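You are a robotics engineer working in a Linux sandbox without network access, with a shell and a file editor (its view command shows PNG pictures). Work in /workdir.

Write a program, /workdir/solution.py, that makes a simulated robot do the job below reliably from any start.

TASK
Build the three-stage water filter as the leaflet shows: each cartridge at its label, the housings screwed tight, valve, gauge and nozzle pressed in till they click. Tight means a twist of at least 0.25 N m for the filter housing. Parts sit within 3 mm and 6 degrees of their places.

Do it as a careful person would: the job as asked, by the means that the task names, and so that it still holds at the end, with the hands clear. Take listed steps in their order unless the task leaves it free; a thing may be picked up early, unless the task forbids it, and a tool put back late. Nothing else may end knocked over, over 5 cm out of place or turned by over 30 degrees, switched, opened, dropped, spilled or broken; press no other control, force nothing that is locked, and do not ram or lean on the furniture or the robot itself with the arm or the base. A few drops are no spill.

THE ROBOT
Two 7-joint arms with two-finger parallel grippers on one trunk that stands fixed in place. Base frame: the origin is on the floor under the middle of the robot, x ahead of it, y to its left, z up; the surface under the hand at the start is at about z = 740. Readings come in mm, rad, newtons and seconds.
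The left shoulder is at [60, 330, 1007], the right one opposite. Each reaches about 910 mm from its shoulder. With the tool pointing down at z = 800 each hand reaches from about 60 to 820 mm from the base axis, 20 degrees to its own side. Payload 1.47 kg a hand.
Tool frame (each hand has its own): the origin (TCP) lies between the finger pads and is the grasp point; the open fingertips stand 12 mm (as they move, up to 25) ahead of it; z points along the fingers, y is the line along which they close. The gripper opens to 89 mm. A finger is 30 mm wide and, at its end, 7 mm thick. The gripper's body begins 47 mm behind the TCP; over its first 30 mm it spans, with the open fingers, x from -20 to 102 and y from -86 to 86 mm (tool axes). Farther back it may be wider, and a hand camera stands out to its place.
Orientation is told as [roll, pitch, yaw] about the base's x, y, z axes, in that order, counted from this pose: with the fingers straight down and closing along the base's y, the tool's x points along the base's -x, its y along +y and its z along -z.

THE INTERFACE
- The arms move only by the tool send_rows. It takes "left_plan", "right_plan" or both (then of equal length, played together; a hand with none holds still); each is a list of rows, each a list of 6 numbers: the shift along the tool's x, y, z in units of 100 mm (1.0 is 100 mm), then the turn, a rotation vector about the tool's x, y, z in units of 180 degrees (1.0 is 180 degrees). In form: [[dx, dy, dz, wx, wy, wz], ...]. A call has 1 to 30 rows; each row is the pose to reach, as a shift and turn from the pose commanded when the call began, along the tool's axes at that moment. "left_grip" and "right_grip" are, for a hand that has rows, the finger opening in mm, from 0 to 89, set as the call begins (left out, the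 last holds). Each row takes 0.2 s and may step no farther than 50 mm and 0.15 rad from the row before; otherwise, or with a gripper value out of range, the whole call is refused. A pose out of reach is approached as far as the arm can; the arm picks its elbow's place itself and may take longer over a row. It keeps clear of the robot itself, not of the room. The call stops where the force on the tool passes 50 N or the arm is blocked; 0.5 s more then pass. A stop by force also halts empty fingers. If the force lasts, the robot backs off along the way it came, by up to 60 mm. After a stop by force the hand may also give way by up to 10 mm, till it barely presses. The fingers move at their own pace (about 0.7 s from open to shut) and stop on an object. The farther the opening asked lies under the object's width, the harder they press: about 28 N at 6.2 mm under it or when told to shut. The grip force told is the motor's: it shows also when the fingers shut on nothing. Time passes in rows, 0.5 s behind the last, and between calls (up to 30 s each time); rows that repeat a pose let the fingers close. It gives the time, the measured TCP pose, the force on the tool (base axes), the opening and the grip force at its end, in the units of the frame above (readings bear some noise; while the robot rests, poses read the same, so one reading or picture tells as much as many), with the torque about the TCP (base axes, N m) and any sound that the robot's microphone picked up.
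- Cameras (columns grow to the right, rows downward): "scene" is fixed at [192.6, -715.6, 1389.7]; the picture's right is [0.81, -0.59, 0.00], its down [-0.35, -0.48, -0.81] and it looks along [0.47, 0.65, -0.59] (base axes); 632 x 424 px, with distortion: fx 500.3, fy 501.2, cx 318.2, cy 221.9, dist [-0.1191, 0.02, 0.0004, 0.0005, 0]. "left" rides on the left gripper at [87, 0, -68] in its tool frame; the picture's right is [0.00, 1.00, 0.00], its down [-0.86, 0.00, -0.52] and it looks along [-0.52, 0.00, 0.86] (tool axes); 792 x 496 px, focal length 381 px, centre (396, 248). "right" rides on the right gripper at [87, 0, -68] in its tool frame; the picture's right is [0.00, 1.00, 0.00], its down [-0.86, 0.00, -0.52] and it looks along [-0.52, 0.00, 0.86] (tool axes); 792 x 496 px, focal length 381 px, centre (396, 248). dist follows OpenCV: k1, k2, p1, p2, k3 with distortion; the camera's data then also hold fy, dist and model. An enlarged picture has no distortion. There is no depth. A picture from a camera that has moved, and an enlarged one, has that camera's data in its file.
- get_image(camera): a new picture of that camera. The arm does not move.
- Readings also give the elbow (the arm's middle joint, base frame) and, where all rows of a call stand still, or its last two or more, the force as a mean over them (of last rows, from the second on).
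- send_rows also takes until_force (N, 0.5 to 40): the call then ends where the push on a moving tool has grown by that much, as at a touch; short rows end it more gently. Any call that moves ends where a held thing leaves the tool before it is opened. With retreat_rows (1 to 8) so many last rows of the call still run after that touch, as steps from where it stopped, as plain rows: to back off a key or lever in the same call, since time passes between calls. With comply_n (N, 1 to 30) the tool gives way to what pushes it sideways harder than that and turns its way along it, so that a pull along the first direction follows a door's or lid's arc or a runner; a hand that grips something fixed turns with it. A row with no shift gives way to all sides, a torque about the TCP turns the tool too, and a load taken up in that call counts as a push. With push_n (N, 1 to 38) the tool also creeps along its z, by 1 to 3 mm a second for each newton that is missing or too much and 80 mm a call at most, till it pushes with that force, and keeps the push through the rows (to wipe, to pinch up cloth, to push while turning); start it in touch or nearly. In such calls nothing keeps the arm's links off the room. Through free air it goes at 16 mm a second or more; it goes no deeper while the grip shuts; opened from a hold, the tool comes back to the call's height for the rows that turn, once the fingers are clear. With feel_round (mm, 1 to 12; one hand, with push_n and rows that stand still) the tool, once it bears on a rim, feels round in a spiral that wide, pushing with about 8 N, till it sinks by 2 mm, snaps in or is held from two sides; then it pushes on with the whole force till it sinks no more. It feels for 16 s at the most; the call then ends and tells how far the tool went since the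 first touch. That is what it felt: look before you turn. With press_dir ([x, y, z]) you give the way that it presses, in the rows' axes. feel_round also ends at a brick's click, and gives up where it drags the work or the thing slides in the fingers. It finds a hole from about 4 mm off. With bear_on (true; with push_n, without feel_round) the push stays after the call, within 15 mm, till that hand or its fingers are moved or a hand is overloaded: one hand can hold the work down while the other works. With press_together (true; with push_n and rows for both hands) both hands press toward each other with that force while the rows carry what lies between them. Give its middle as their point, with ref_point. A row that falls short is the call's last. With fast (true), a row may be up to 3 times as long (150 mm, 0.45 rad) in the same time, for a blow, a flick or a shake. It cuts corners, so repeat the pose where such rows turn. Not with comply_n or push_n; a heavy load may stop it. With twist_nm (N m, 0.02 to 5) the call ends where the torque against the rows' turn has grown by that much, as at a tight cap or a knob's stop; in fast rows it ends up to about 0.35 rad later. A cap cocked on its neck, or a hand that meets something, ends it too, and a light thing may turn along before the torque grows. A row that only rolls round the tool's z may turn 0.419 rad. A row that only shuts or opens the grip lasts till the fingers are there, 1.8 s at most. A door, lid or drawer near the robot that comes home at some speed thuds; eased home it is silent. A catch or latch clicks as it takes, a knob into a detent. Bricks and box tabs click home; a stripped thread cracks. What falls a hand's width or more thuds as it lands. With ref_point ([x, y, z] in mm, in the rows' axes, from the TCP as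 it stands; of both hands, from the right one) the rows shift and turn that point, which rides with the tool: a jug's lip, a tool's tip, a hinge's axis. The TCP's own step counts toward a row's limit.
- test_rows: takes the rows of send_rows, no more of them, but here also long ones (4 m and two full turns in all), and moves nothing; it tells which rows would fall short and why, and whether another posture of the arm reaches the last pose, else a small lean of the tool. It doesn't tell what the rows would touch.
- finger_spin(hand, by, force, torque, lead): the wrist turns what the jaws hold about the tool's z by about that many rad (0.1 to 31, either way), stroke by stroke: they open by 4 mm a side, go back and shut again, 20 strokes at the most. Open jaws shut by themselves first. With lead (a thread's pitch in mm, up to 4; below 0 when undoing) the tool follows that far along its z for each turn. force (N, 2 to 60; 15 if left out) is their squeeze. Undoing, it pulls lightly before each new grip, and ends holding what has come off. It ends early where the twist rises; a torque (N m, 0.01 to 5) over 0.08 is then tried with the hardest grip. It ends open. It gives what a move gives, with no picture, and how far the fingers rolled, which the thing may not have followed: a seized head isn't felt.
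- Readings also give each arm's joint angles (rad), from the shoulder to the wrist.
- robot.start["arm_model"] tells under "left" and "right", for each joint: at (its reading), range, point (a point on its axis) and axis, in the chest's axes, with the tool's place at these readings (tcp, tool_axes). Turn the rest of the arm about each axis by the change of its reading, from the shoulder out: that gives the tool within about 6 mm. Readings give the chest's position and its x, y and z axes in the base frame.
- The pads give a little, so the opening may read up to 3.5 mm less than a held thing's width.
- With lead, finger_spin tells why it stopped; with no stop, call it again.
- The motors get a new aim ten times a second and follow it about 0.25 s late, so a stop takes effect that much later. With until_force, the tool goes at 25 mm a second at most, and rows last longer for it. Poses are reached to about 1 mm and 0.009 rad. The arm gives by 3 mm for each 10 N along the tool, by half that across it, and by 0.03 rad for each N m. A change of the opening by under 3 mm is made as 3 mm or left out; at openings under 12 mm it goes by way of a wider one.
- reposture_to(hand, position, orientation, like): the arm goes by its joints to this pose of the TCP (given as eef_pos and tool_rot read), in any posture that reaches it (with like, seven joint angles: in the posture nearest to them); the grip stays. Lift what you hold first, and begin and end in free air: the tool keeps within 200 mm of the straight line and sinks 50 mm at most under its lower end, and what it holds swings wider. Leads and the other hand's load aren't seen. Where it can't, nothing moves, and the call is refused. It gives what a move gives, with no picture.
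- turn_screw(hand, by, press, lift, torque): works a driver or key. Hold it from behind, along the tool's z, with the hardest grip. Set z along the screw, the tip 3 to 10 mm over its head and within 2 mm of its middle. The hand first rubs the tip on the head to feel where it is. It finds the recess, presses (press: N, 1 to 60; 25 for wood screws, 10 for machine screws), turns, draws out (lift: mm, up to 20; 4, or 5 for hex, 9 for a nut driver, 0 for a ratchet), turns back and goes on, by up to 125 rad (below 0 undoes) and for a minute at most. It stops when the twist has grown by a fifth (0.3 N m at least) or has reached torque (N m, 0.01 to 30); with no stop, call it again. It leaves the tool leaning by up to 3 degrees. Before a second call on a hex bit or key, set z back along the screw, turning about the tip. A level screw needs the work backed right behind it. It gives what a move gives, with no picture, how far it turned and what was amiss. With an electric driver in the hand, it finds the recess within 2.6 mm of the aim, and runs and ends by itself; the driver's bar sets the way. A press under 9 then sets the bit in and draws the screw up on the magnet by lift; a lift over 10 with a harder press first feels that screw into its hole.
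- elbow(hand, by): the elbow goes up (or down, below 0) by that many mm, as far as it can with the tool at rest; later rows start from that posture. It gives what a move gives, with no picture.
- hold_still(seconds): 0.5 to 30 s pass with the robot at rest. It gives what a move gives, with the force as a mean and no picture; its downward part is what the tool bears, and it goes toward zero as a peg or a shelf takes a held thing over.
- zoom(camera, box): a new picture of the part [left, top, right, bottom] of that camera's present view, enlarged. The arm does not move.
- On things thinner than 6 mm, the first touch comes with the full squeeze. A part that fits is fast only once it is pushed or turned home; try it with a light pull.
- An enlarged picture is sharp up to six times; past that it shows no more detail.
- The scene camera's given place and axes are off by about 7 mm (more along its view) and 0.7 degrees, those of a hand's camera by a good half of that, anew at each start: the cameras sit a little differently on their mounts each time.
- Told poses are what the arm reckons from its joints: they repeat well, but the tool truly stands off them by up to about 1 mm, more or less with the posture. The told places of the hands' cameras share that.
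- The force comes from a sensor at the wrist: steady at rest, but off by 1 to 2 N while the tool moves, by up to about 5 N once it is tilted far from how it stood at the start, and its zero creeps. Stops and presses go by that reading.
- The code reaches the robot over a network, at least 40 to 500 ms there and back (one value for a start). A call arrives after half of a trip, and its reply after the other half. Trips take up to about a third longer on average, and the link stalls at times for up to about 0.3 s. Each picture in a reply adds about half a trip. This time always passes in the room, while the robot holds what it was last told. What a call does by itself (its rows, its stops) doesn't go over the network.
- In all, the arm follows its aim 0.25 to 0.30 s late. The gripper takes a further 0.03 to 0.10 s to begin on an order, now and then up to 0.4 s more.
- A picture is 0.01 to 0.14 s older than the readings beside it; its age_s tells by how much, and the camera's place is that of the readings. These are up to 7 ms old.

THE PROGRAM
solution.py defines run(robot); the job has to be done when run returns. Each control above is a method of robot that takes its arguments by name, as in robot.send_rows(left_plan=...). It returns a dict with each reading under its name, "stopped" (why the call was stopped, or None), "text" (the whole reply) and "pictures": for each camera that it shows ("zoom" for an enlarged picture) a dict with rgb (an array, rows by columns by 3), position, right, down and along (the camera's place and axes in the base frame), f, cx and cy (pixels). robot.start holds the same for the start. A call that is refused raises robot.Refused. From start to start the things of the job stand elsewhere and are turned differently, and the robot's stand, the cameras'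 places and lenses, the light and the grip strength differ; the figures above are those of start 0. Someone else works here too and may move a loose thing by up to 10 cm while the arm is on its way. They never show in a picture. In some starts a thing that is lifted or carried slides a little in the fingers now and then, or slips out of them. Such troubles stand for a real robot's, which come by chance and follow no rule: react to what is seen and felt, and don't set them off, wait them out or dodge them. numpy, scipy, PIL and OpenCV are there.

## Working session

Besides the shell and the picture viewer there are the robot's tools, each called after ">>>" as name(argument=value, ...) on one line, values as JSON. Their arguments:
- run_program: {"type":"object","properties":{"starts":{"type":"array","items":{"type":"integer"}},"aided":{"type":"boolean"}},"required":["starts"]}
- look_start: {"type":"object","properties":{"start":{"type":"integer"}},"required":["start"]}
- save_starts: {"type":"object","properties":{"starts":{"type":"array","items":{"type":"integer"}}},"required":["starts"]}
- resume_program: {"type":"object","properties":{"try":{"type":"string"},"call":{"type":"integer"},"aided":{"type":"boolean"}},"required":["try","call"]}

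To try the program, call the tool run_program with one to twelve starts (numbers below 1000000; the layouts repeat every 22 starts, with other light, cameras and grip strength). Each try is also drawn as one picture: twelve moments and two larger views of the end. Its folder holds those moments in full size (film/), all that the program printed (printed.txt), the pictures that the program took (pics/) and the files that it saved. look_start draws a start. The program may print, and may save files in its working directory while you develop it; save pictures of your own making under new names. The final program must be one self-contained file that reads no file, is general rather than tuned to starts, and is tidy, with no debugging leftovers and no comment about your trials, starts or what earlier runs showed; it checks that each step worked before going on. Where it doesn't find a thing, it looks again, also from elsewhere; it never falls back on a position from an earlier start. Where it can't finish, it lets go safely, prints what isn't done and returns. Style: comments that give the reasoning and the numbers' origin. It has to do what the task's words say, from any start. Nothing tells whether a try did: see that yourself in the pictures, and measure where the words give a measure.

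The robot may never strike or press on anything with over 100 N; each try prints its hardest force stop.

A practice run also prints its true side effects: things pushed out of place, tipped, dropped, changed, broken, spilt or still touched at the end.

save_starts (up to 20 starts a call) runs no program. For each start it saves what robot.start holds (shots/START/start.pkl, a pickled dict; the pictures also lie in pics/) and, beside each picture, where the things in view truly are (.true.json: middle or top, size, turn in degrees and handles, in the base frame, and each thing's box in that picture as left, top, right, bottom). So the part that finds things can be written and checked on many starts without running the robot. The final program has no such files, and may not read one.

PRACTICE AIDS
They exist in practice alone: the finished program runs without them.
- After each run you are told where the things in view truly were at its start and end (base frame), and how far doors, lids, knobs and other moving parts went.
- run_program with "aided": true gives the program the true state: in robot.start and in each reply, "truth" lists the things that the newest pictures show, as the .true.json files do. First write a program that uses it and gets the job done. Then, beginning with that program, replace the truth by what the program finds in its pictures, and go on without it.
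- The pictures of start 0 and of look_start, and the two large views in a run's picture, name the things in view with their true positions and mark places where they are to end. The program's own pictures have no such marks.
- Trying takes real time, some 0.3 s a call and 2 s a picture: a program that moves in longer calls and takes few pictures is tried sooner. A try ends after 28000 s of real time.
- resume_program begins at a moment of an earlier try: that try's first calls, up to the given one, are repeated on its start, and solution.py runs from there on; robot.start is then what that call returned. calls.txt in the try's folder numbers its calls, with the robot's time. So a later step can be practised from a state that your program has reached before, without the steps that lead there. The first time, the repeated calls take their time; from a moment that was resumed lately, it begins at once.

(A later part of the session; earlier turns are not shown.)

```bash
cd /workdir; cat v/dry.txt | cut -c1-420
```

```text
1: views [4, 4] srL8/8(2.6) cock0.0 srR0/0(0.9) cock0.0 srR0/0(0.8) cock0.0 ivL15/15(2.0)w19> onR30/30(2.6)w50s51> ctR30/30(0.2) ctR15/15(0.1) ctR15/15(0.1) scL0/0(0.0) ccL30/30(0.2) rcL15/15(0.1) fhL30/60(0.5) fhR60/30(0.8) fhL30/60(0.7) ivR50/40(0.4)w26 i3 i3 pgL30/30(1.1)w38 i3 i3 onR60/30(0.3)w19 i3 i3 calls 446 repos 153 89s
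2: views [4, 4] srR0/0(0.8) cock0.0 srR0/0(0.8) cock0.0 srR0/0(1.1) cock0.0 pgR30/30(1.3)w40> ivR30/30(1.6)w64> onR30/30(2.0)w63s-40> ctR15/15(0.1) ctR15/15(0.1) ctR15/15(0.1) scL15/15(0.1) ccL30/30(0.2) rcR0/0(0.0) fhL15/15(0.1) fhR60/30(0.5) fhL15/75(1.1) ivL50/40(0.5)w26 i3 i3 pgL50/40(0.4)w38 i3 i3 onL30/60(0.6)w19 i3 i3 i3 calls 469 repos 153 103s
/workdir/v/all.py:964: UserWarning: Gimbal lock detected. Setting third angle to zero since it is not possible to uniquely determine all angles.
  reply = getattr(self.robot, control)(**arguments)
3: views [4, 4] srR0/0(0.8) cock0.0 srR0/0(0.8) cock0.0 srR0/0(0.8) cock0.0 pgR15/15(0.1)w38> ivR30/30(1.3)w30s-12> ctR15/15(0.1) ctR15/15(0.1) ctR15/15(0.1) scL0/0(0.0) ccL15/15(0.1) rcR15/15(0.1) fhL50/40(0.4) fhL50/40(1.0) fhL0/90(2.0) ivL60/30(0.4)w26 i3 i3 pgL0/0(0.0)w38 i3 i3 onR40/40(0.9)w19 i3 i3 calls 446 repos 153 77s
4: views [4, 4] srR0/0(0.8) cock0.0 srR0/0(0.8) cock0.0 srR0/0(0.8) cock0.0 pgR15/15(0.1)w38> onR45/45(2.7)w60s61> ctR15/15(0.1) ctR15/15(0.1) ctR15/15(0.1) scL0/0(0.0) ccL15/15(0.1) rcL30/30(0.2) fhL30/60(1.2) fhL40/50(1.5) fhL15/75(1.7) ivL30/60(1.4)w26 i3 i3 pgL0/0(0.0)w38 i3 i3 onL50/40(0.4)w19 i3 i3 i3 calls 458 repos 156 76s
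5: views [4, 4] srR0/0(0.8) cock0.0 srR0/0(0.8) cock0.0 srR8/8(2.2) cock0.0 ivR15/15(1.8)w26> SLIDE onR0/0(2.6)w15> ctR15/15(0.1) ctR15/15(0.1) ctR15/15(0.1) scL15/15(0.1) ccL15/15(0.1) rcR15/15(0.1) fhL30/60(0.4) fhL60/30(0.5) fhL50/40(1.2) ivL30/60(0.4)w26 i3 i3 pgR30/30(0.2)w38> pgL0/0(0.0)w38 i3 i3 onR40/50(0.4)w19 i3 i3 calls 481 repos 168 150s 
     ik left [595. 151. 935.] ease 0.20 err 0 ['look_round', 'pictures_from', 'go', 'rise', 'line']
6: views [4, 4] srR0/0(0.8) cock0.0 srR0/0(0.8) cock0.0 srR0/0(0.8) cock0.0 ivR30/30(1.6)w64> ctR15/15(0.1) ctR15/15(0.1) ctR15/15(0.1) scL15/15(0.1) ccL15/15(0.1) rcR0/0(0.0) fhL60/30(0.5) fhL30/60(0.6) fhL60/30(0.5) ivR60/30(0.5)w26 i3 i3 pgR15/15(0.7)w38 i3 i3 i3 onR30/60(2.4)w19 i3 i3 i3 calls 466 repos 170 64s
7: views [4, 4] srR0/0(0.8) cock0.0 srR0/0(0.8) cock0.0 srR0/0(0.8) cock0.0 pgR0/0(0.8)w41> ivR30/30(1.6)w65> ctR15/15(0.1) ctR15/15(0.1) ctR15/15(0.0) scR0/0(0.0) ccL30/30(0.2) rcR0/0(0.0) fhL40/50(0.4) fhL40/50(0.7) fhL0/90(2.1) ivL40/50(0.5)w26 i3 i3 pgL60/30(0.3)w38 i3 i3 onR40/50(0.4)w19 i3 i3 calls 450 repos 154 77s
9: views [4, 4] srR0/0(0.8) cock0.0 srR0/0(0.8) cock0.0 srR0/0(0.8) cock0.0 ctR15/15(0.1) ctR15/15(0.1) ctR15/15(0.1) scL0/0(0.0) ccL15/15(0.1) rcL30/30(0.2) fhL30/60(0.5) fhL40/50(0.9) fhL12/90(2.7) ivR40/50(0.5)w26 i3 i3 pgR40/40(0.3)w38> pgL0/0(0.0)w38 i3 i3 onR50/40(0.4)w19 i3 i3 calls 429 repos 147 61s
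10: views [4, 4] srR0/0(0.8) cock0.0 srR0/0(0.8) cock0.0 srR0/0(0.8) cock0.0 ivR30/30(1.5)w19> onR15/15(2.7)w32> ctR15/15(0.1) ctR15/15(0.1) ctR15/15(0.1) scL0/0(0.0) ccL15/15(0.1) rcR0/0(0.0) fhL60/30(0.5) fhL51/40(1.2) fhL0/90(1.8) ivL50/40(0.3)w19 i3 i3 pgR40/40(0.5)w38> pgL0/0(0.0)w38 i3 i3 onL60/30(0.4)w19 i3 i3 i3 calls 480 repos 166 117s
11: views [4, 4] srR0/0(0.8) cock0.0 srR0/0(0.8) cock0.0 srR0/0(0.9) cock0.0 onR60/60(2.0)w25s-13> ctR15/15(0.1) ctR15/15(0.1) ctR15/15(0.1) scL0/0(0.1) ccL15/15(0.1) rcR15/15(0.1) fhL15/15(0.1) fhL50/40(0.5) fhL0/90(1.8) ivR30/60(0.5)w26 i3 i3 i3 pgR30/30(0.8)w38 i3 i3 onR60/30(0.5)w19 i3 i3 calls 453 repos 164 65s
12: views [4, 4] srR16/16(2.9) cock0.0 srR0/0(0.8) cock0.0 srR0/0(0.8) cock0.0 pgR15/15(0.1)w38> ivL15/15(1.2)w34s-18> ctR30/30(0.2) ctR15/15(0.1) ctR15/15(0.1) scL0/0(0.0) ccL15/15(0.1) rcL15/15(0.1) fhL40/50(0.5) fhL30/60(0.6) fhL15/15(1.0)> fhR40/50(0.5) ivR60/30(0.5)w26 i3 i3 pgL0/0(0.0)w38 i3 i3 i3 onR40/40(0.8)w38 i3 i3 calls 465 repos 154 123s
13: views [4, 4] srL8/8(2.7) cock0.0 srR0/0(0.9) cock0.0 srR0/0(0.8) cock0.0 pgR15/15(0.1)w38> ivL15/15(1.6)w64> onL60/60(4.0)w12> ctR30/30(0.2) ctR15/15(0.1) ctR15/15(0.1) scL0/0(0.0) ccL15/15(0.1) rcL15/15(0.1) fhL50/40(1.0) fhL50/40(0.5) fhL32/60(1.5) ivL40/50(0.5)w26 i3 i3 pgL0/0(0.0)w38 i3 i3 i3 onL60/30(0.5)w19 i3 i3 i3 calls 483 repos 161 97s
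14: views [4, 4] srR0/0(1.8) cock0.0 srR0/0(0.8) cock0.0 srR0/0(0.8) cock0.0 pgR15/15(0.1)w38> ivL15/15(0.2)w26> onR45/45(1.8)w19> ctR15/15(0.1) ctR15/15(0.1) ctR15/15(0.1) scL0/0(0.0) ccL0/0(0.0) rcR0/0(0.0) fhL30/60(0.4) fhL50/40(1.1) fhL51/40(1.3) ivL50/40(0.3)w26 i3 i3 pgL0/0(0.0)w38 i3 i3 i3 onL40/50(0.6)w19 i3 i3 i3 calls 494 repos 177 82s
15: views [4, 4] srR0/0(0.8) cock0.0 srR0/0(0.8) cock0.0 srR0/0(1.5) cock0.0 pgR15/15(1.0)w18> ivR15/15(1.8)w63> onR0/0(0.8)w19> ctR15/15(0.1) ctR15/15(0.1) ctR15/15(0.1) scL0/0(0.0) ccL15/15(0.1) rcR15/15(0.1) fhL30/60(0.6) fhL41/50(1.2) fhL61/30(1.2) ivL30/60(0.4)w26 i3 i3 pgR50/40(0.9)w38 i3 i3 onR40/50(0.4)w19 i3 i3 calls 465 repos 159 96s
16: views [4, 4] srR0/0(0.8) cock0.0 srR0/0(0.8) cock0.0 srR0/0(1.2) cock0.0 ivL30/30(1.2)w29s-10> SLIDE ctR15/15(0.1) ctR15/15(0.1) ctR15/15(0.1) scL0/0(0.0) ccL15/15(0.1) rcR0/0(0.0) fhL50/40(0.3) fhL60/30(0.6) fhL41/50(1.4) ivR50/40(0.4)w26 i3 i3 pgR15/15(1.5)w38 i3 i3 onR30/60(1.7)w19 i3 i3 i3 calls 461 repos 165 116s
17: views [4, 4] srR0/0(0.8) cock0.0 srR0/0(0.8) cock0.0 srR0/0(0.9) cock0.0 pgR0/0(0.2)w38> ivR45/45(2.1)w38s34> ctR15/15(0.1) ctR15/15(0.1) ctR15/15(0.1) scL0/0(0.0) ccL15/15(0.1) rcR0/0(0.0) fhL15/15(0.1) fhL50/40(0.4) fhL15/75(1.4) ivR30/60(0.4)w26 i3 i3 pgL0/0(0.0)w38 i3 i3 i3 onR50/40(1.0)w19 i3 i3 calls 462 repos 156 68s
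18: views [4, 4] srR16/16(2.9) cock0.0 srR0/0(0.9) cock0.0 srR16/16(2.8) cock0.0 pgR45/45(0.9)w38> ivR15/15(2.2)w64> ctR30/30(0.2) ctR15/15(0.1) ctR15/15(0.1) scL0/0(0.0) ccL15/15(0.1) rcR0/0(0.0) fhL30/60(0.5) fhL50/40(0.6) fhL40/50(0.6) ivL60/30(0.3)w26 i3 i3 pgL0/0(0.0)w38 i3 i3 onR15/15(0.5)w38 i3 i3 calls 440 repos 148 84s
```

```bash
cd /workdir; ls; ls dev src; wc -l src/*; cat v/dry.txt | tail -30; ls runs 2>/dev/null | tail; ls -d */ 
```

```text
data
dev
pics
runs
shots
solution.py
src
start0
v
dev:
ba.py
build.py
e1.py
e2.py
e3.py
e4.py
e5.py
e6.py
e7.py
ed.py
kin0.py
lg.sh
lib.py
lib0.py
p0.pkl
p1.pkl
pv.py
ringlib.py
sheet.py
shim.py
show.py
t1.py
t10.py
t11.py
t12.py
t13.py
t14.py
t15.py
t16.py
t17.py
t18.py
t19.py
t2.py
t20.py
t21.py
t22.py
t23.py
t24.py
t25.py
t26.py
t27.py
t3.py
t4.py
t5.py
t6.py
t7.py
t8.py
t9.py
tab.py
x1.py
x2.py
x3.py
xlib.py

src:
p1_geom.py
p2_models.py
p3_kin.py
p4_vision.py
p5_arm.py
p6_plan.py
p7_job.py
   221 src/p1_geom.py
   231 src/p2_models.py
    90 src/p3_kin.py
   350 src/p4_vision.py
   167 src/p5_arm.py
   329 src/p6_plan.py
   840 src/p7_job.py
  2228 total
1: views [4, 4] srL8/8(2.6) cock0.0 srR0/0(0.9) cock0.0 srR0/0(0.8) cock0.0 ivL15/15(2.0)w19> onR30/30(2.6)w50s51> ctR30/30(0.2) ctR15/15(0.1) ctR15/15(0.1) scL0/0(0.0) ccL30/30(0.2) rcL15/15(0.1) fhL30/60(0.5) fhR60/30(0.8) fhL30/60(0.7) ivR50/40(0.4)w26 i3 i3 pgL30/30(1.1)w38 i3 i3 onR60/30(0.3)w19 i3 i3 calls 446 repos 153 89s
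2: views [4, 4] srR0/0(0.8) cock0.0 srR0/0(0.8) cock0.0 srR0/0(1.1) cock0.0 pgR30/30(1.3)w40> ivR30/30(1.6)w64> onR30/30(2.0)w63s-40> ctR15/15(0.1) ctR15/15(0.1) ctR15/15(0.1) scL15/15(0.1) ccL30/30(0.2) rcR0/0(0.0) fhL15/15(0.1) fhR60/30(0.5) fhL15/75(1.1) ivL50/40(0.5)w26 i3 i3 pgL50/40(0.4)w38 i3 i3 onL30/60(0.6)w19 i3 i3 i3 calls 469 repos 153 103s
/workdir/v/all.py:964: UserWarning: Gimbal lock detected. Setting third angle to zero since it is not possible to uniquely determine all angles.
  reply = getattr(self.robot, control)(**arguments)
3: views [4, 4] srR0/0(0.8) cock0.0 srR0/0(0.8) cock0.0 srR0/0(0.8) cock0.0 pgR15/15(0.1)w38> ivR30/30(1.3)w30s-12> ctR15/15(0.1) ctR15/15(0.1) ctR15/15(0.1) scL0/0(0.0) ccL15/15(0.1) rcR15/15(0.1) fhL50/40(0.4) fhL50/40(1.0) fhL0/90(2.0) ivL60/30(0.4)w26 i3 i3 pgL0/0(0.0)w38 i3 i3 onR40/40(0.9)w19 i3 i3 calls 446 repos 153 77s
4: views [4, 4] srR0/0(0.8) cock0.0 srR0/0(0.8) cock0.0 srR0/0(0.8) cock0.0 pgR15/15(0.1)w38> onR45/45(2.7)w60s61> ctR15/15(0.1) ctR15/15(0.1) ctR15/15(0.1) scL0/0(0.0) ccL15/15(0.1) rcL30/30(0.2) fhL30/60(1.2) fhL40/50(1.5) fhL15/75(1.7) ivL30/60(1.4)w26 i3 i3 pgL0/0(0.0)w38 i3 i3 onL50/40(0.4)w19 i3 i3 i3 calls 458 repos 156 76s
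5: views [4, 4] srR0/0(0.8) cock0.0 srR0/0(0.8) cock0.0 srR8/8(2.2) cock0.0 ivR15/15(1.8)w26> SLIDE onR0/0(2.6)w15> ctR15/15(0.1) ctR15/15(0.1) ctR15/15(0.1) scL15/15(0.1) ccL15/15(0.1) rcR15/15(0.1) fhL30/60(0.4) fhL60/30(0.5) fhL50/40(1.2) ivL30/60(0.4)w26 i3 i3 pgR30/30(0.2)w38> pgL0/0(0.0)w38 i3 i3 onR40/50(0.4)w19 i3 i3 calls 481 repos 168 150s 
     ik left [595. 151. 935.] ease 0.20 err 0 ['look_round', 'pictures_from', 'go', 'rise', 'line']
6: views [4, 4] srR0/0(0.8) cock0.0 srR0/0(0.8) cock0.0 srR0/0(0.8) cock0.0 ivR30/30(1.6)w64> ctR15/15(0.1) ctR15/15(0.1) ctR15/15(0.1) scL15/15(0.1) ccL15/15(0.1) rcR0/0(0.0) fhL60/30(0.5) fhL30/60(0.6) fhL60/30(0.5) ivR60/30(0.5)w26 i3 i3 pgR15/15(0.7)w38 i3 i3 i3 onR30/60(2.4)w19 i3 i3 i3 calls 466 repos 170 64s
7: views [4, 4] srR0/0(0.8) cock0.0 srR0/0(0.8) cock0.0 srR0/0(0.8) cock0.0 pgR0/0(0.8)w41> ivR30/30(1.6)w65> ctR15/15(0.1) ctR15/15(0.1) ctR15/15(0.0) scR0/0(0.0) ccL30/30(0.2) rcR0/0(0.0) fhL40/50(0.4) fhL40/50(0.7) fhL0/90(2.1) ivL40/50(0.5)w26 i3 i3 pgL60/30(0.3)w38 i3 i3 onR40/50(0.4)w19 i3 i3 calls 450 repos 154 77s
9: views [4, 4] srR0/0(0.8) cock0.0 srR0/0(0.8) cock0.0 srR0/0(0.8) cock0.0 ctR15/15(0.1) ctR15/15(0.1) ctR15/15(0.1) scL0/0(0.0) ccL15/15(0.1) rcL30/30(0.2) fhL30/60(0.5) fhL40/50(0.9) fhL12/90(2.7) ivR40/50(0.5)w26 i3 i3 pgR40/40(0.3)w38> pgL0/0(0.0)w38 i3 i3 onR50/40(0.4)w19 i3 i3 calls 429 repos 147 61s
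10: views [4, 4] srR0/0(0.8) cock0.0 srR0/0(0.8) cock0.0 srR0/0(0.8) cock0.0 ivR30/30(1.5)w19> onR15/15(2.7)w32> ctR15/15(0.1) ctR15/15(0.1) ctR15/15(0.1) scL0/0(0.0) ccL15/15(0.1) rcR0/0(0.0) fhL60/30(0.5) fhL51/40(1.2) fhL0/90(1.8) ivL50/40(0.3)w19 i3 i3 pgR40/40(0.5)w38> pgL0/0(0.0)w38 i3 i3 onL60/30(0.4)w19 i3 i3 i3 calls 480 repos 166 117s
11: views [4, 4] srR0/0(0.8) cock0.0 srR0/0(0.8) cock0.0 srR0/0(0.9) cock0.0 onR60/60(2.0)w25s-13> ctR15/15(0.1) ctR15/15(0.1) ctR15/15(0.1) scL0/0(0.1) ccL15/15(0.1) rcR15/15(0.1) fhL15/15(0.1) fhL50/40(0.5) fhL0/90(1.8) ivR30/60(0.5)w26 i3 i3 i3 pgR30/30(0.8)w38 i3 i3 onR60/30(0.5)w19 i3 i3 calls 453 repos 164 65s
12: views [4, 4] srR16/16(2.9) cock0.0 srR0/0(0.8) cock0.0 srR0/0(0.8) cock0.0 pgR15/15(0.1)w38> ivL15/15(1.2)w34s-18> ctR30/30(0.2) ctR15/15(0.1) ctR15/15(0.1) scL0/0(0.0) ccL15/15(0.1) rcL15/15(0.1) fhL40/50(0.5) fhL30/60(0.6) fhL15/15(1.0)> fhR40/50(0.5) ivR60/30(0.5)w26 i3 i3 pgL0/0(0.0)w38 i3 i3 i3 onR40/40(0.8)w38 i3 i3 calls 465 repos 154 123s
13: views [4, 4] srL8/8(2.7) cock0.0 srR0/0(0.9) cock0.0 srR0/0(0.8) cock0.0 pgR15/15(0.1)w38> ivL15/15(1.6)w64> onL60/60(4.0)w12> ctR30/30(0.2) ctR15/15(0.1) ctR15/15(0.1) scL0/0(0.0) ccL15/15(0.1) rcL15/15(0.1) fhL50/40(1.0) fhL50/40(0.5) fhL32/60(1.5) ivL40/50(0.5)w26 i3 i3 pgL0/0(0.0)w38 i3 i3 i3 onL60/30(0.5)w19 i3 i3 i3 calls 483 repos 161 97s
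14: views [4, 4] srR0/0(1.8) cock0.0 srR0/0(0.8) cock0.0 srR0/0(0.8) cock0.0 pgR15/15(0.1)w38> ivL15/15(0.2)w26> onR45/45(1.8)w19> ctR15/15(0.1) ctR15/15(0.1) ctR15/15(0.1) scL0/0(0.0) ccL0/0(0.0) rcR0/0(0.0) fhL30/60(0.4) fhL50/40(1.1) fhL51/40(1.3) ivL50/40(0.3)w26 i3 i3 pgL0/0(0.0)w38 i3 i3 i3 onL40/50(0.6)w19 i3 i3 i3 calls 494 repos 177 82s
15: views [4, 4] srR0/0(0.8) cock0.0 srR0/0(0.8) cock0.0 srR0/0(1.5) cock0.0 pgR15/15(1.0)w18> ivR15/15(1.8)w63> onR0/0(0.8)w19> ctR15/15(0.1) ctR15/15(0.1) ctR15/15(0.1) scL0/0(0.0) ccL15/15(0.1) rcR15/15(0.1) fhL30/60(0.6) fhL41/50(1.2) fhL61/30(1.2) ivL30/60(0.4)w26 i3 i3 pgR50/40(0.9)w38 i3 i3 onR40/50(0.4)w19 i3 i3 calls 465 repos 159 96s
16: views [4, 4] srR0/0(0.8) cock0.0 srR0/0(0.8) cock0.0 srR0/0(1.2) cock0.0 ivL30/30(1.2)w29s-10> SLIDE ctR15/15(0.1) ctR15/15(0.1) ctR15/15(0.1) scL0/0(0.0) ccL15/15(0.1) rcR0/0(0.0) fhL50/40(0.3) fhL60/30(0.6) fhL41/50(1.4) ivR50/40(0.4)w26 i3 i3 pgR15/15(1.5)w38 i3 i3 onR30/60(1.7)w19 i3 i3 i3 calls 461 repos 165 116s
17: views [4, 4] srR0/0(0.8) cock0.0 srR0/0(0.8) cock0.0 srR0/0(0.9) cock0.0 pgR0/0(0.2)w38> ivR45/45(2.1)w38s34> ctR15/15(0.1) ctR15/15(0.1) ctR15/15(0.1) scL0/0(0.0) ccL15/15(0.1) rcR0/0(0.0) fhL15/15(0.1) fhL50/40(0.4) fhL15/75(1.4) ivR30/60(0.4)w26 i3 i3 pgL0/0(0.0)w38 i3 i3 i3 onR50/40(1.0)w19 i3 i3 calls 462 repos 156 68s
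18: views [4, 4] srR16/16(2.9) cock0.0 srR0/0(0.9) cock0.0 srR16/16(2.8) cock0.0 pgR45/45(0.9)w38> ivR15/15(2.2)w64> ctR30/30(0.2) ctR15/15(0.1) ctR15/15(0.1) scL0/0(0.0) ccL15/15(0.1) rcR0/0(0.0) fhL30/60(0.5) fhL50/40(0.6) fhL40/50(0.6) ivL60/30(0.3)w26 i3 i3 pgL0/0(0.0)w38 i3 i3 onR15/15(0.5)w38 i3 i3 calls 440 repos 148 84s
042_start2
043_start1
043_start66
044_start1
044_start66
045_start1
045_start5
045_start8
046_start2
046_start8
data/
dev/
pics/
runs/
shots/
src/
start0/
v/
```

```bash
cd /workdir; cat src/p1_geom.py src/p2_models.py
```

```text
import collections
import functools
import heapq
import itertools
import math
import re

import cv2
import numpy as np
from scipy.ndimage import grey_dilation
from scipy.spatial.transform import Rotation

# ---------------------------------------------------------------------------
# Poses. A pose is a 4 x 4 matrix; lengths are in mm, angles in rad.
# ---------------------------------------------------------------------------

UP = np.array([0.0, 0.0, 1.0])
rad = math.radians


def pose(rotation=None, position=(0, 0, 0)):
    result = np.eye(4)
    if rotation is not None:
        result[:3, :3] = rotation
    result[:3, 3] = position
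    return result


def shift(x=0.0, y=0.0, z=0.0):
    return pose(None, (x, y, z))


def turn(x=0.0, y=0.0, z=0.0):
    """The pose that turns by the rotation vector (x, y, z)."""
    return pose(Rotation.from_rotvec((x, y, z)).as_matrix())


def inverse(p):
    return pose(p[:3, :3].T, -p[:3, :3].T @ p[:3, 3])


def apply(p, points):
    return np.asarray(points) @ p[:3, :3].T + p[:3, 3]


def unit(v):
    return v / np.maximum(np.linalg.norm(v, axis=-1, keepdims=True), 1e-9)


def rotation_vector(p):
    return Rotation.from_matrix(p[:3, :3]).as_rotvec()


def wrap(angle):
    return (angle + math.pi) % (2 * math.pi) - math.pi


def yaw_of(p):
    return math.atan2(p[1, 0], p[0, 0])


def tilt_of(p):
    """How far the z axis of a pose leans from the vertical."""
    return math.acos(np.clip(p[2, 2], -1, 1))


def along(origin, z_axis):
    """Some pose whose z axis is the given one."""
    z = unit(np.asarray(z_axis, float))
    x = unit(np.cross((0, 1, 0) if abs(z[1]) < 0.9 else (1, 0, 0), z))
    return pose(np.column_stack([x, np.cross(z, x), z]), origin)


# ---------------------------------------------------------------------------
# Solids. Each can tell its edges as seen from a point, which lines of sight it
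# blocks, and how far points are from it. The same models thus serve for finding
# things in pictures and for keeping the arms off them.
# ---------------------------------------------------------------------------

NO_EDGE = np.zeros((0, 3)), np.zeros((0, 3))
SKIN = 0.2  # solids shrink by this for sight tests, or they would hide their own edges


def slab(start, direction, low, high):
    """The stretch of start + t * direction that lies between low and high."""
    direction = np.where(np.abs(direction) < 1e-9, 1e-9, direction)
    a, b = (low - start) / direction, (high - start) / direction
    return np.minimum(a, b), np.maximum(a, b)


def line_points(a, b, step):
    count = max(1, int(np.linalg.norm(b - a) / step))
    share = (np.arange(count)[:, None] + 0.5) / count
    return a + share * (b - a), np.tile(unit(b - a), (count, 1))


class Rod:
    """A cylinder or cone from a to b, maybe with a bore. Smooth joints show no rims."""

    def __init__(self, a, b, radius, end_radius=None, bore=0.0, colour=None, clear=False, rims=True):
        a, b = (np.array((0, 0, e) if np.isscalar(e) else e, float) for e in (a, b))
        self.frame = along(a, b - a)
        self.back = inverse(self.frame)
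        self.length = np.linalg.norm(b - a)
        self.radii = (radius, radius if end_radius is None else end_radius)
        self.bore, self.colour, self.clear, self.rims = bore, colour, clear, rims
        self.middle = (a + b) / 2

    def edges(self, eye, step):
        eye = apply(self.back, eye)
        pieces = [NO_EDGE]
        for z, outer in zip((0, self.length), self.radii) if self.rims else ():
            for r in (outer, self.bore) if self.bore else (outer,):
                angles = np.linspace(0, 2 * math.pi, max(8, int(2 * math.pi * r / step)), False)
                c, s = np.cos(angles), np.sin(angles)
                pieces.append((np.column_stack([r * c, r * s, z + 0 * c]),
                               np.column_stack([-s, c, 0 * c])))
        # The two flanks lie where the lines of sight just touch the mantle.
        r0, r1 = self.radii
        touch = (r0 + (r1 - r0) * eye[2] / self.length) / max(math.hypot(*eye[:2]), 1e-6)
        if abs(touch) < 1:
            for side in (-1, 1):
                angle = math.atan2(eye[1], eye[0]) + side * math.acos(touch)
                out = np.array([math.cos(angle), math.sin(angle), 0])
                pieces.append(line_points(r0 * out, r1 * out + self.length * UP, step))
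        points, tangents = (np.vstack(p) for p in zip(*pieces))
        return apply(self.frame, points), tangents @ self.frame[:3, :3].T

    def skin(self, step):
        """Points spread over the mantle and both ends."""
        outer = max(self.radii)
        rings = [(np.interp(z, (0, self.length), self.radii), z) for z in spread(0, self.length, step)]
        rings += [(r, z) for r in spread(self.bore, outer, step) for z in (0, self.length)]
        return apply(self.frame, [(r * math.cos(a), r * math.sin(a), z) for r, z in rings
                                  for a in spread(0, 2 * math.pi, step / r)])

    def hides(self, points, eye):
        start = apply(self.back, points)
        ray = apply(self.back, eye) - start
        a = np.maximum((ray[:, :2] ** 2).sum(1), 1e-9)
        nearest = -(start[:, :2] * ray[:, :2]).sum(1) / a
        miss = (start[:, :2] ** 2).sum(1) - a * nearest ** 2

        def within(radius):
            half = np.sqrt(np.maximum(radius ** 2 - miss, 0) / a)
            return nearest - half, nearest + half

        enter, leave = slab(start[:, 2], ray[:, 2], SKIN, self.length - SKIN)
        first, last = within(min(self.radii) - SKIN)
        enter, leave = np.maximum(np.maximum(enter, first), 0), np.minimum(np.minimum(leave, last), 1)
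        hidden = enter < leave
        if self.bore:
            first, last = within(self.bore + SKIN)
            hidden &= (enter < first) | (leave > last)
        return hidden

    def distance(self, points):
        local = apply(self.back, points)
        radial = np.hypot(local[..., 0], local[..., 1]) - max(self.radii)
        axial = np.abs(local[..., 2] - self.length / 2) - self.length / 2
        return (np.hypot(np.maximum(radial, 0), np.maximum(axial, 0))
                + np.minimum(np.maximum(radial, axial), 0))


class Block:
    """A box between two corners, given in the axes of `frame`."""

    def __init__(self, low, high, colour=None, frame=np.eye(4)):
        low, high = np.array(low, float), np.array(high, float)
        self.frame = frame @ shift(*(low + high) / 2)
        self.back = inverse(self.frame)
        self.half = np.abs(high - low) / 2
        self.colour, self.clear = colour, False
        self.middle = self.frame[:3, 3]

    def edges(self, eye, step):
        pieces = []
        for axis, sign_a, sign_b in itertools.product(range(3), (-1, 1), (-1, 1)):
            if self.half[axis] > 1:
                pieces.append(line_points(*(np.roll((end, sign_a, sign_b), axis) * self.half
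                                            for end in (-1, 1)), step))
        points, tangents = (np.vstack(p) for p in zip(*pieces))
        return apply(self.frame, points), tangents @ self.frame[:3, :3].T

    def skin(self, step):
        points = []
        for axis in range(3):
            lines = [(-h, h) if i == axis else spread(-h, h, step) for i, h in enumerate(self.half)]
            points += itertools.product(*lines)
        return apply(self.frame, points)

    def hides(self, points, eye):
        start = apply(self.back, points)
        enter, leave = slab(start, apply(self.back, eye) - start, SKIN - self.half, self.half - SKIN)
        return (np.maximum(enter.max(1), 0) < np.minimum(leave.min(1), 1)) & (self.half.min() > SKIN)

    def distance(self, points):
        excess = np.abs(apply(self.back, points)) - self.half
        return np.linalg.norm(np.maximum(excess, 0), axis=-1) + np.minimum(excess.max(-1), 0)


def spread(low, high, step):
    """The middles of equal cells, about `step` wide, between low and high."""
    count = max(1, round((high - low) / step))
    return low + (np.arange(count) + 0.5) * (high - low) / count


def hidden_by(solids, points, eye):
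    hidden = np.zeros(len(points), bool)
    for solid in solids:
        if not solid.clear:
            hidden |= solid.hides(points, eye)
    return hidden


def visible_edges(solids, eye, step):
    """Points on the edges that are seen from `eye`, and their directions."""
    points, tangents = (np.vstack(p) for p in zip(*(s.edges(eye, step) for s in solids)))
    seen = ~hidden_by(solids, points, eye)
    return points[seen], tangents[seen]


# ---------------------------------------------------------------------------
# The things of the job, with sizes measured in calibrated pictures. A part's z
# axis points up once it is fitted, and its origin is then its lowest point.
# ---------------------------------------------------------------------------

TABLE = 740.0


class Kind:
    """The shape of a thing, and the ways in which it can rest on a level top.

    `telling` are the colours by which it is looked for. A rest is a pose on the plane
    z = 0 and the turn about the vertical after which it looks the same (0: any turn).
    `holds` are the heights on its axis at which it may be gripped, the best first.
    `spots` name the points at which a colour shows that is not that of a whole solid.
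    """

    def __init__(self, name, solids, telling, rests, holds=(), **spots):
        self.name, self.solids, self.telling, self.rests, self.holds = name, solids, telling, rests, holds
        self.spots = spots
        self.reversible = any(period == math.pi for _, period in rests)  # both ends are alike
        self.one_sided = any(period and rest[2, 2] > 0.9 for rest, period in rests)  # its turn about its axis shows
        self.fine = np.vstack([s.skin(2 if holds else 4) for s in solids])  # to judge grips by
        self.top = self.fine[:, 2].max()
        self.middle = (self.fine.min(0) + self.fine.max(0)) / 2
        self.radius = np.linalg.norm(self.fine - self.middle, axis=1).max() + 2
        skins = [s.skin(np.clip(self.radius / 12, 2.5, 10)) for s in solids]
        self.skin = np.vstack(skins)
        self.colours = np.concatenate([[s.colour or ""] * len(p) for s, p in zip(solids, skins)])

    def propped(self):
        """Rough poses in which a fallen part may lean on other things, or lie on top of them."""
        if self.radius > 60:
            return []
        flat = self.top < 10
        tilts = (20, 45, 70) if flat else (30, 55, 72) if self.reversible else (55, 72, 108, 125)
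        leaning = [turn(y=rad(tilt)) @ turn(z=roll) for tilt in tilts for roll in ((1.6, -1.6) if self.one_sided else (0,))]
        level = [rest for rest, _ in self.rests[:2]]
        poses = [(where, 0) for where in leaning] + [(where, height) for where in level for height in (22, 30, 44)]
        poses += [(where, 30) for where in leaning if flat or abs(where[2, 2]) < 0.4]
        return [shift(*-apply(where, self.middle)[:2], height - apply(where, self.fine)[:, 2].min()) @ where for where, height in poses]

    def marks(self, where):
        """For each telling colour, some of the points at which it shows."""
        return {colour: apply(where, points) for colour, points in self.own_marks(*np.round(4 * where[2, :3])).items()}

    @functools.lru_cache(None)
    def own_marks(self, *up):
        """Only faces that look upward count, as the others lie in shade. "Busy" stands for sharp
        contrasts, which show all over a small thing."""
        above, below = (np.min([s.distance(self.skin + lift * unit(np.array(up))) for s in self.solids if not s.clear], 0)
                        for lift in (1.5, -1.5))
        lit = (above > 0.7) & (below < -0.7)
        marks = {colour: self.skin if colour == "busy" else self.skin[lit & (self.colours == colour)]
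                 for colour in self.telling}
        return {colour: np.random.default_rng(0).permutation(points)[:40]
                for colour, points in {**marks, **self.spots}.items() if len(points) > 5}


class Thing:
    """One thing of some kind, where it is believed to be."""

    def __init__(self, kind, where):
        self.kind, self.pose = kind, where
        self.fitted = False
        self.doubted = False  # it seemed gone once

    @property
    def middle(self):
        return apply(self.pose, self.kind.middle)

    @property
    def skin(self):
        return apply(self.pose, self.kind.skin)

    def hides(self, points, eye):
        rays = unit(points - eye)
        if not (np.linalg.norm(np.cross(rays, self.middle - eye), axis=1) < self.kind.radius).any():
            return np.zeros(len(points), bool)
        back = inverse(self.pose)
        return hidden_by(self.kind.solids, apply(back, points), apply(back, eye))

    def distance(self, points):
        local = apply(inverse(self.pose), points)
        return np.min([s.distance(local) for s in self.kind.solids], axis=0)


def standing(period=0.0, height=0.0):
    return shift(z=height), period


def lying(radius, centre, roll=0.0, period=2 * math.pi):
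    """On its side; at roll 0 the thing's x axis points down."""
    return shift(z=radius) @ turn(y=math.pi / 2) @ turn(z=roll) @ shift(z=-centre), period


def peg(x, y, low, high, radius, **options):
    return Rod((x, y, low), (x, y, high), radius, **options)


# The manifold's x axis runs from IN to OUT, and its labels lie toward -y.
DECK, BOSS_TOP, PORT_TOP = 30.0, 44.0, 46.0
BOSSES = (-88.0, 0.0, 88.0)
VALVE_PORT, GAUGE_PORT, NOZZLE_PORT = (-168.0, -28.0), (-168.0, 32.0), (168.0, 0.0)
LABELS = [Block((x - 33, -54, DECK), (x + 33, -36, DECK)) for x in BOSSES]
MANIFOLD = Kind(
    "manifold",
    [Block((-198, -59, 0), (198, 59, DECK), "blue"), *LABELS,
     *(peg(x, 0, DECK, BOSS_TOP, 21.7, bore=6.8, colour="blue") for x in BOSSES),
     *(peg(x, y, DECK, PORT_TOP, 11, bore=bore, colour="white")
       for (x, y), bore in ((VALVE_PORT, 5.2), (GAUGE_PORT, 4.2), (NOZZLE_PORT, 6.2))),
     *(Block((end * 198, -14, 0), (end * 222, 14, 3)) for end in (-1, 1))],
    ("blue", "white"), [standing(2 * math.pi)])

# The leaflet leans back by 30 degrees over its foot plate. It is told by its six blue drawings.
BOARD = shift(y=-93, z=4) @ turn(x=rad(60))
DRAWINGS = [(-131, 42), (0, 59), (134, 64), (-127, 199), (0, 170), (140, 170)]
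LEAFLET = Kind(
    "leaflet", [Block((-210, 0, -3), (210, 300, 0), frame=BOARD), Block((-210, -93, 0), (210, 96, 4))],
    (), [standing(2 * math.pi)],
    blue=apply(BOARD, [(x + dx, y, 0) for x, y in DRAWINGS for dx in (-35, 0, 35)]))

# The holder and the two blocks lie along their z axes, so that they are gripped like rods.
POSTS, POST_TOP, PEG_TOP, PEG_RADIUS = (-90.0, 0.0, 90.0), 18.0, 21.0, 21.0
HOLDER = Kind(
    "seal holder",
    [Block((-125, -30, 0), (125, 30, 6), "wood"),
     *(peg(x, 0, 6, POST_TOP, 25.5, colour="wood") for x in POSTS),
     *(peg(x, 0, POST_TOP, PEG_TOP, PEG_RADIUS, colour="wood") for x in POSTS)],
    ("wood",), [standing(math.pi)])
TUBE_BLOCK = Kind(
    "tube block", [Block((-15, -24, -74), (15, 24, 74), "wood")],
    ("wood",), [lying(15, 0, period=math.pi)], holds=(0, -25, 25, -55, 55))
FITTING_BLOCK = Kind(
    "fitting block", [Block((-11, -24, -89), (11, 24, 89), "wood")],
    ("wood",), [lying(11, 0, period=math.pi)], holds=(0, -30, 30, -55, 55, -75, 75))

RING_BORE, RING_RADIUS, RING_HEIGHT = 23.1, 28.0, 4.0
RING = Kind("seal ring", [Rod(0, RING_HEIGHT, RING_RADIUS, bore=RING_BORE, colour="red")],
            ("red",), [standing(height=POST_TOP), standing(), standing(height=DECK)])
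TUBE = Kind("core tube", [Rod(0, 88, 6.4, bore=5, colour="dark")],
            ("busy", "dark"), [lying(6.4, 44, period=math.pi), standing()], holds=(78, 64, 44))
CARTRIDGES = {
    colour: Kind(name, [Rod(low, high, radius, bore=7.3, colour=colour, rims=radius == 19)
                        for low, high, radius in ((0, 5, 19), (5, 67, 18.3), (67, 72, 19))],
                 (colour, "busy") if colour == "dark" else (colour,), [standing(), lying(19, 36, period=math.pi)], holds=(58, 46, 34))
    for colour, name in (("white", "sediment cartridge"), ("dark", "carbon cartridge"),
                         ("orange", "resin cartridge"))}
HOUSING = Kind(
    "filter housing",
    [Rod(0, 14, 27, bore=22.7, colour="blue"), Rod(14, 87, 25.9, clear=True, rims=False),
     Rod(87, 94, 25.9, 21, clear=True, rims=False)],
    ("blue",), [lying(27, 47), standing(), (shift(z=94) @ turn(x=math.pi), 0.0)], holds=(62, 48, 74, 34))

# The fittings' stems go 14 mm into a port or into the block, whose holes end 8 mm over the table.
STEM, IN_BLOCK = 14.0, 8.0


def barrel(low, high, radius, colour=None):
    """A turned piece of a fitting, with a chamfer of a fifth of its radius at each end."""
    cut = radius / 5
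    return [Rod(low, low + cut, radius - cut, radius, colour=colour), Rod(high - cut, high, radius, radius - cut, colour=colour),
            Rod(low + cut, high - cut, radius, colour=colour, rims=False)]


VALVE = Kind(
    "inlet valve",
    [*barrel(0, 17, 5, "white"), *barrel(STEM, 54, 9.5, "white"), *barrel(52, 64, 6),
     Rod((9, 0, 34), (12.6, 0, 34), 5), Block((12.6, -3.3, 21.3), (16.7, 3.3, 46.7), "red")],
    ("white", "red"),
    [*(lying(9.5, 34, rad(roll)) for roll in (72, -72, 130, -130, 180)), standing(2 * math.pi, IN_BLOCK)],
    holds=(38, 46, 30, 20))
NEEDLE = rad(-135)  # where the dial's zero lies
GAUGE = Kind(
    "pressure gauge",
    [*barrel(0, 16, 4), Rod(STEM, 26, 7.2, colour="brass"), Rod(26, 43.5, 19, colour="dark"), Rod(43.5, 44, 18, colour="white")],
    ("dark", "white", "brass", "busy"),
    [standing(), standing(height=IN_BLOCK), lying(19, 35), (shift(z=44) @ turn(x=math.pi), 0.0)],
    holds=(42, 36))
SPOUT = [(0, 0, 48), (0, 0, 68), (3.3, 0, 74), (10, 0, 77), (19, 0, 77), (24.5, 0, 74.5), (26, 0, 70), (26, 0, 64.5)]
NOZZLE = Kind(
    "outlet nozzle",
    [*barrel(0, 17, 6), *barrel(STEM, 48, 9.5),
     *(Rod(a, b, 3.8, rims=False) for a, b in zip(SPOUT, SPOUT[1:]))],
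    (),
    [lying(9.5, 34, rad(78)), lying(9.5, 34, rad(-78)), standing(2 * math.pi, IN_BLOCK)],
    holds=(33, 40, 26, 18), gleam=[(0, 0, z) for z in range(3, 68, 5)] + SPOUT[1:] * 2)

# The places that hold parts ready: for a kind, what holds it, and its poses in that thing's frame.
SEATS = {TUBE: (TUBE_BLOCK, [shift(9, 0, z) @ turn(y=-math.pi / 2) for z in (-50, 0, 50)])}


# ---------------------------------------------------------------------------
# The hand, in the tool frame. Each finger rides on a 55 mm parallel link, so its
# tip moves ahead as it closes.
# ---------------------------------------------------------------------------

WIDEST = 89.0
PAD = 15.0  # half the width of a finger
CAMERA = shift(86.5, 0, -67.7) @ turn(y=-rad(31.2))  # z is its line of sight


def link_angle(opening):
    return math.asin((35.5 - (WIDEST - opening) / 2) / 55)


def fingertip(opening):
    """How far the fingertips stand ahead of the TCP."""
    return 55 * math.cos(link_angle(opening)) - 30


@functools.lru_cache(None)
def fingers(opening):
    tip, swing = fingertip(opening), link_angle(WIDEST) - link_angle(opening)
    elbow = np.array([35, -91]) + np.array([46, 17]) * math.cos(swing) + np.array([-17, 46]) * math.sin(swing)
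    solids = []
    for side in (-1, 1):
        pad, joint = side * opening / 2, (0, side * elbow[0], elbow[1])
        knuckle, link = (pad + side * 11, tip - 46), (0, pad + side * 26, tip - 61)
        solids += [Block((-PAD - 1, pad, tip - 44), (PAD + 1, pad + side * 7, tip)),
                   Block((-12, pad + side * 7, tip - 40), (12, pad + side * 13, tip - 11)),
                   Rod((-14, *knuckle), (14, *knuckle), 8), Rod((0, *knuckle), link, 9),
                   Rod(link, joint, 7), Rod(joint, (0, side * 35, -91), 7)]
    return solids


PALM = [Block((-25, -52, -95), (25, 52, -48)), Block((-36, -50, -150), (36, 50, -95)),
        Block((-58, -15, -125), (-33, 15, -86)), Rod(-270, -150, 42),
        Rod((35, 0, -128), (85, 0, -95), 8), Block((-14, -14, -26), (14, 14, 0), frame=CAMERA)]
```

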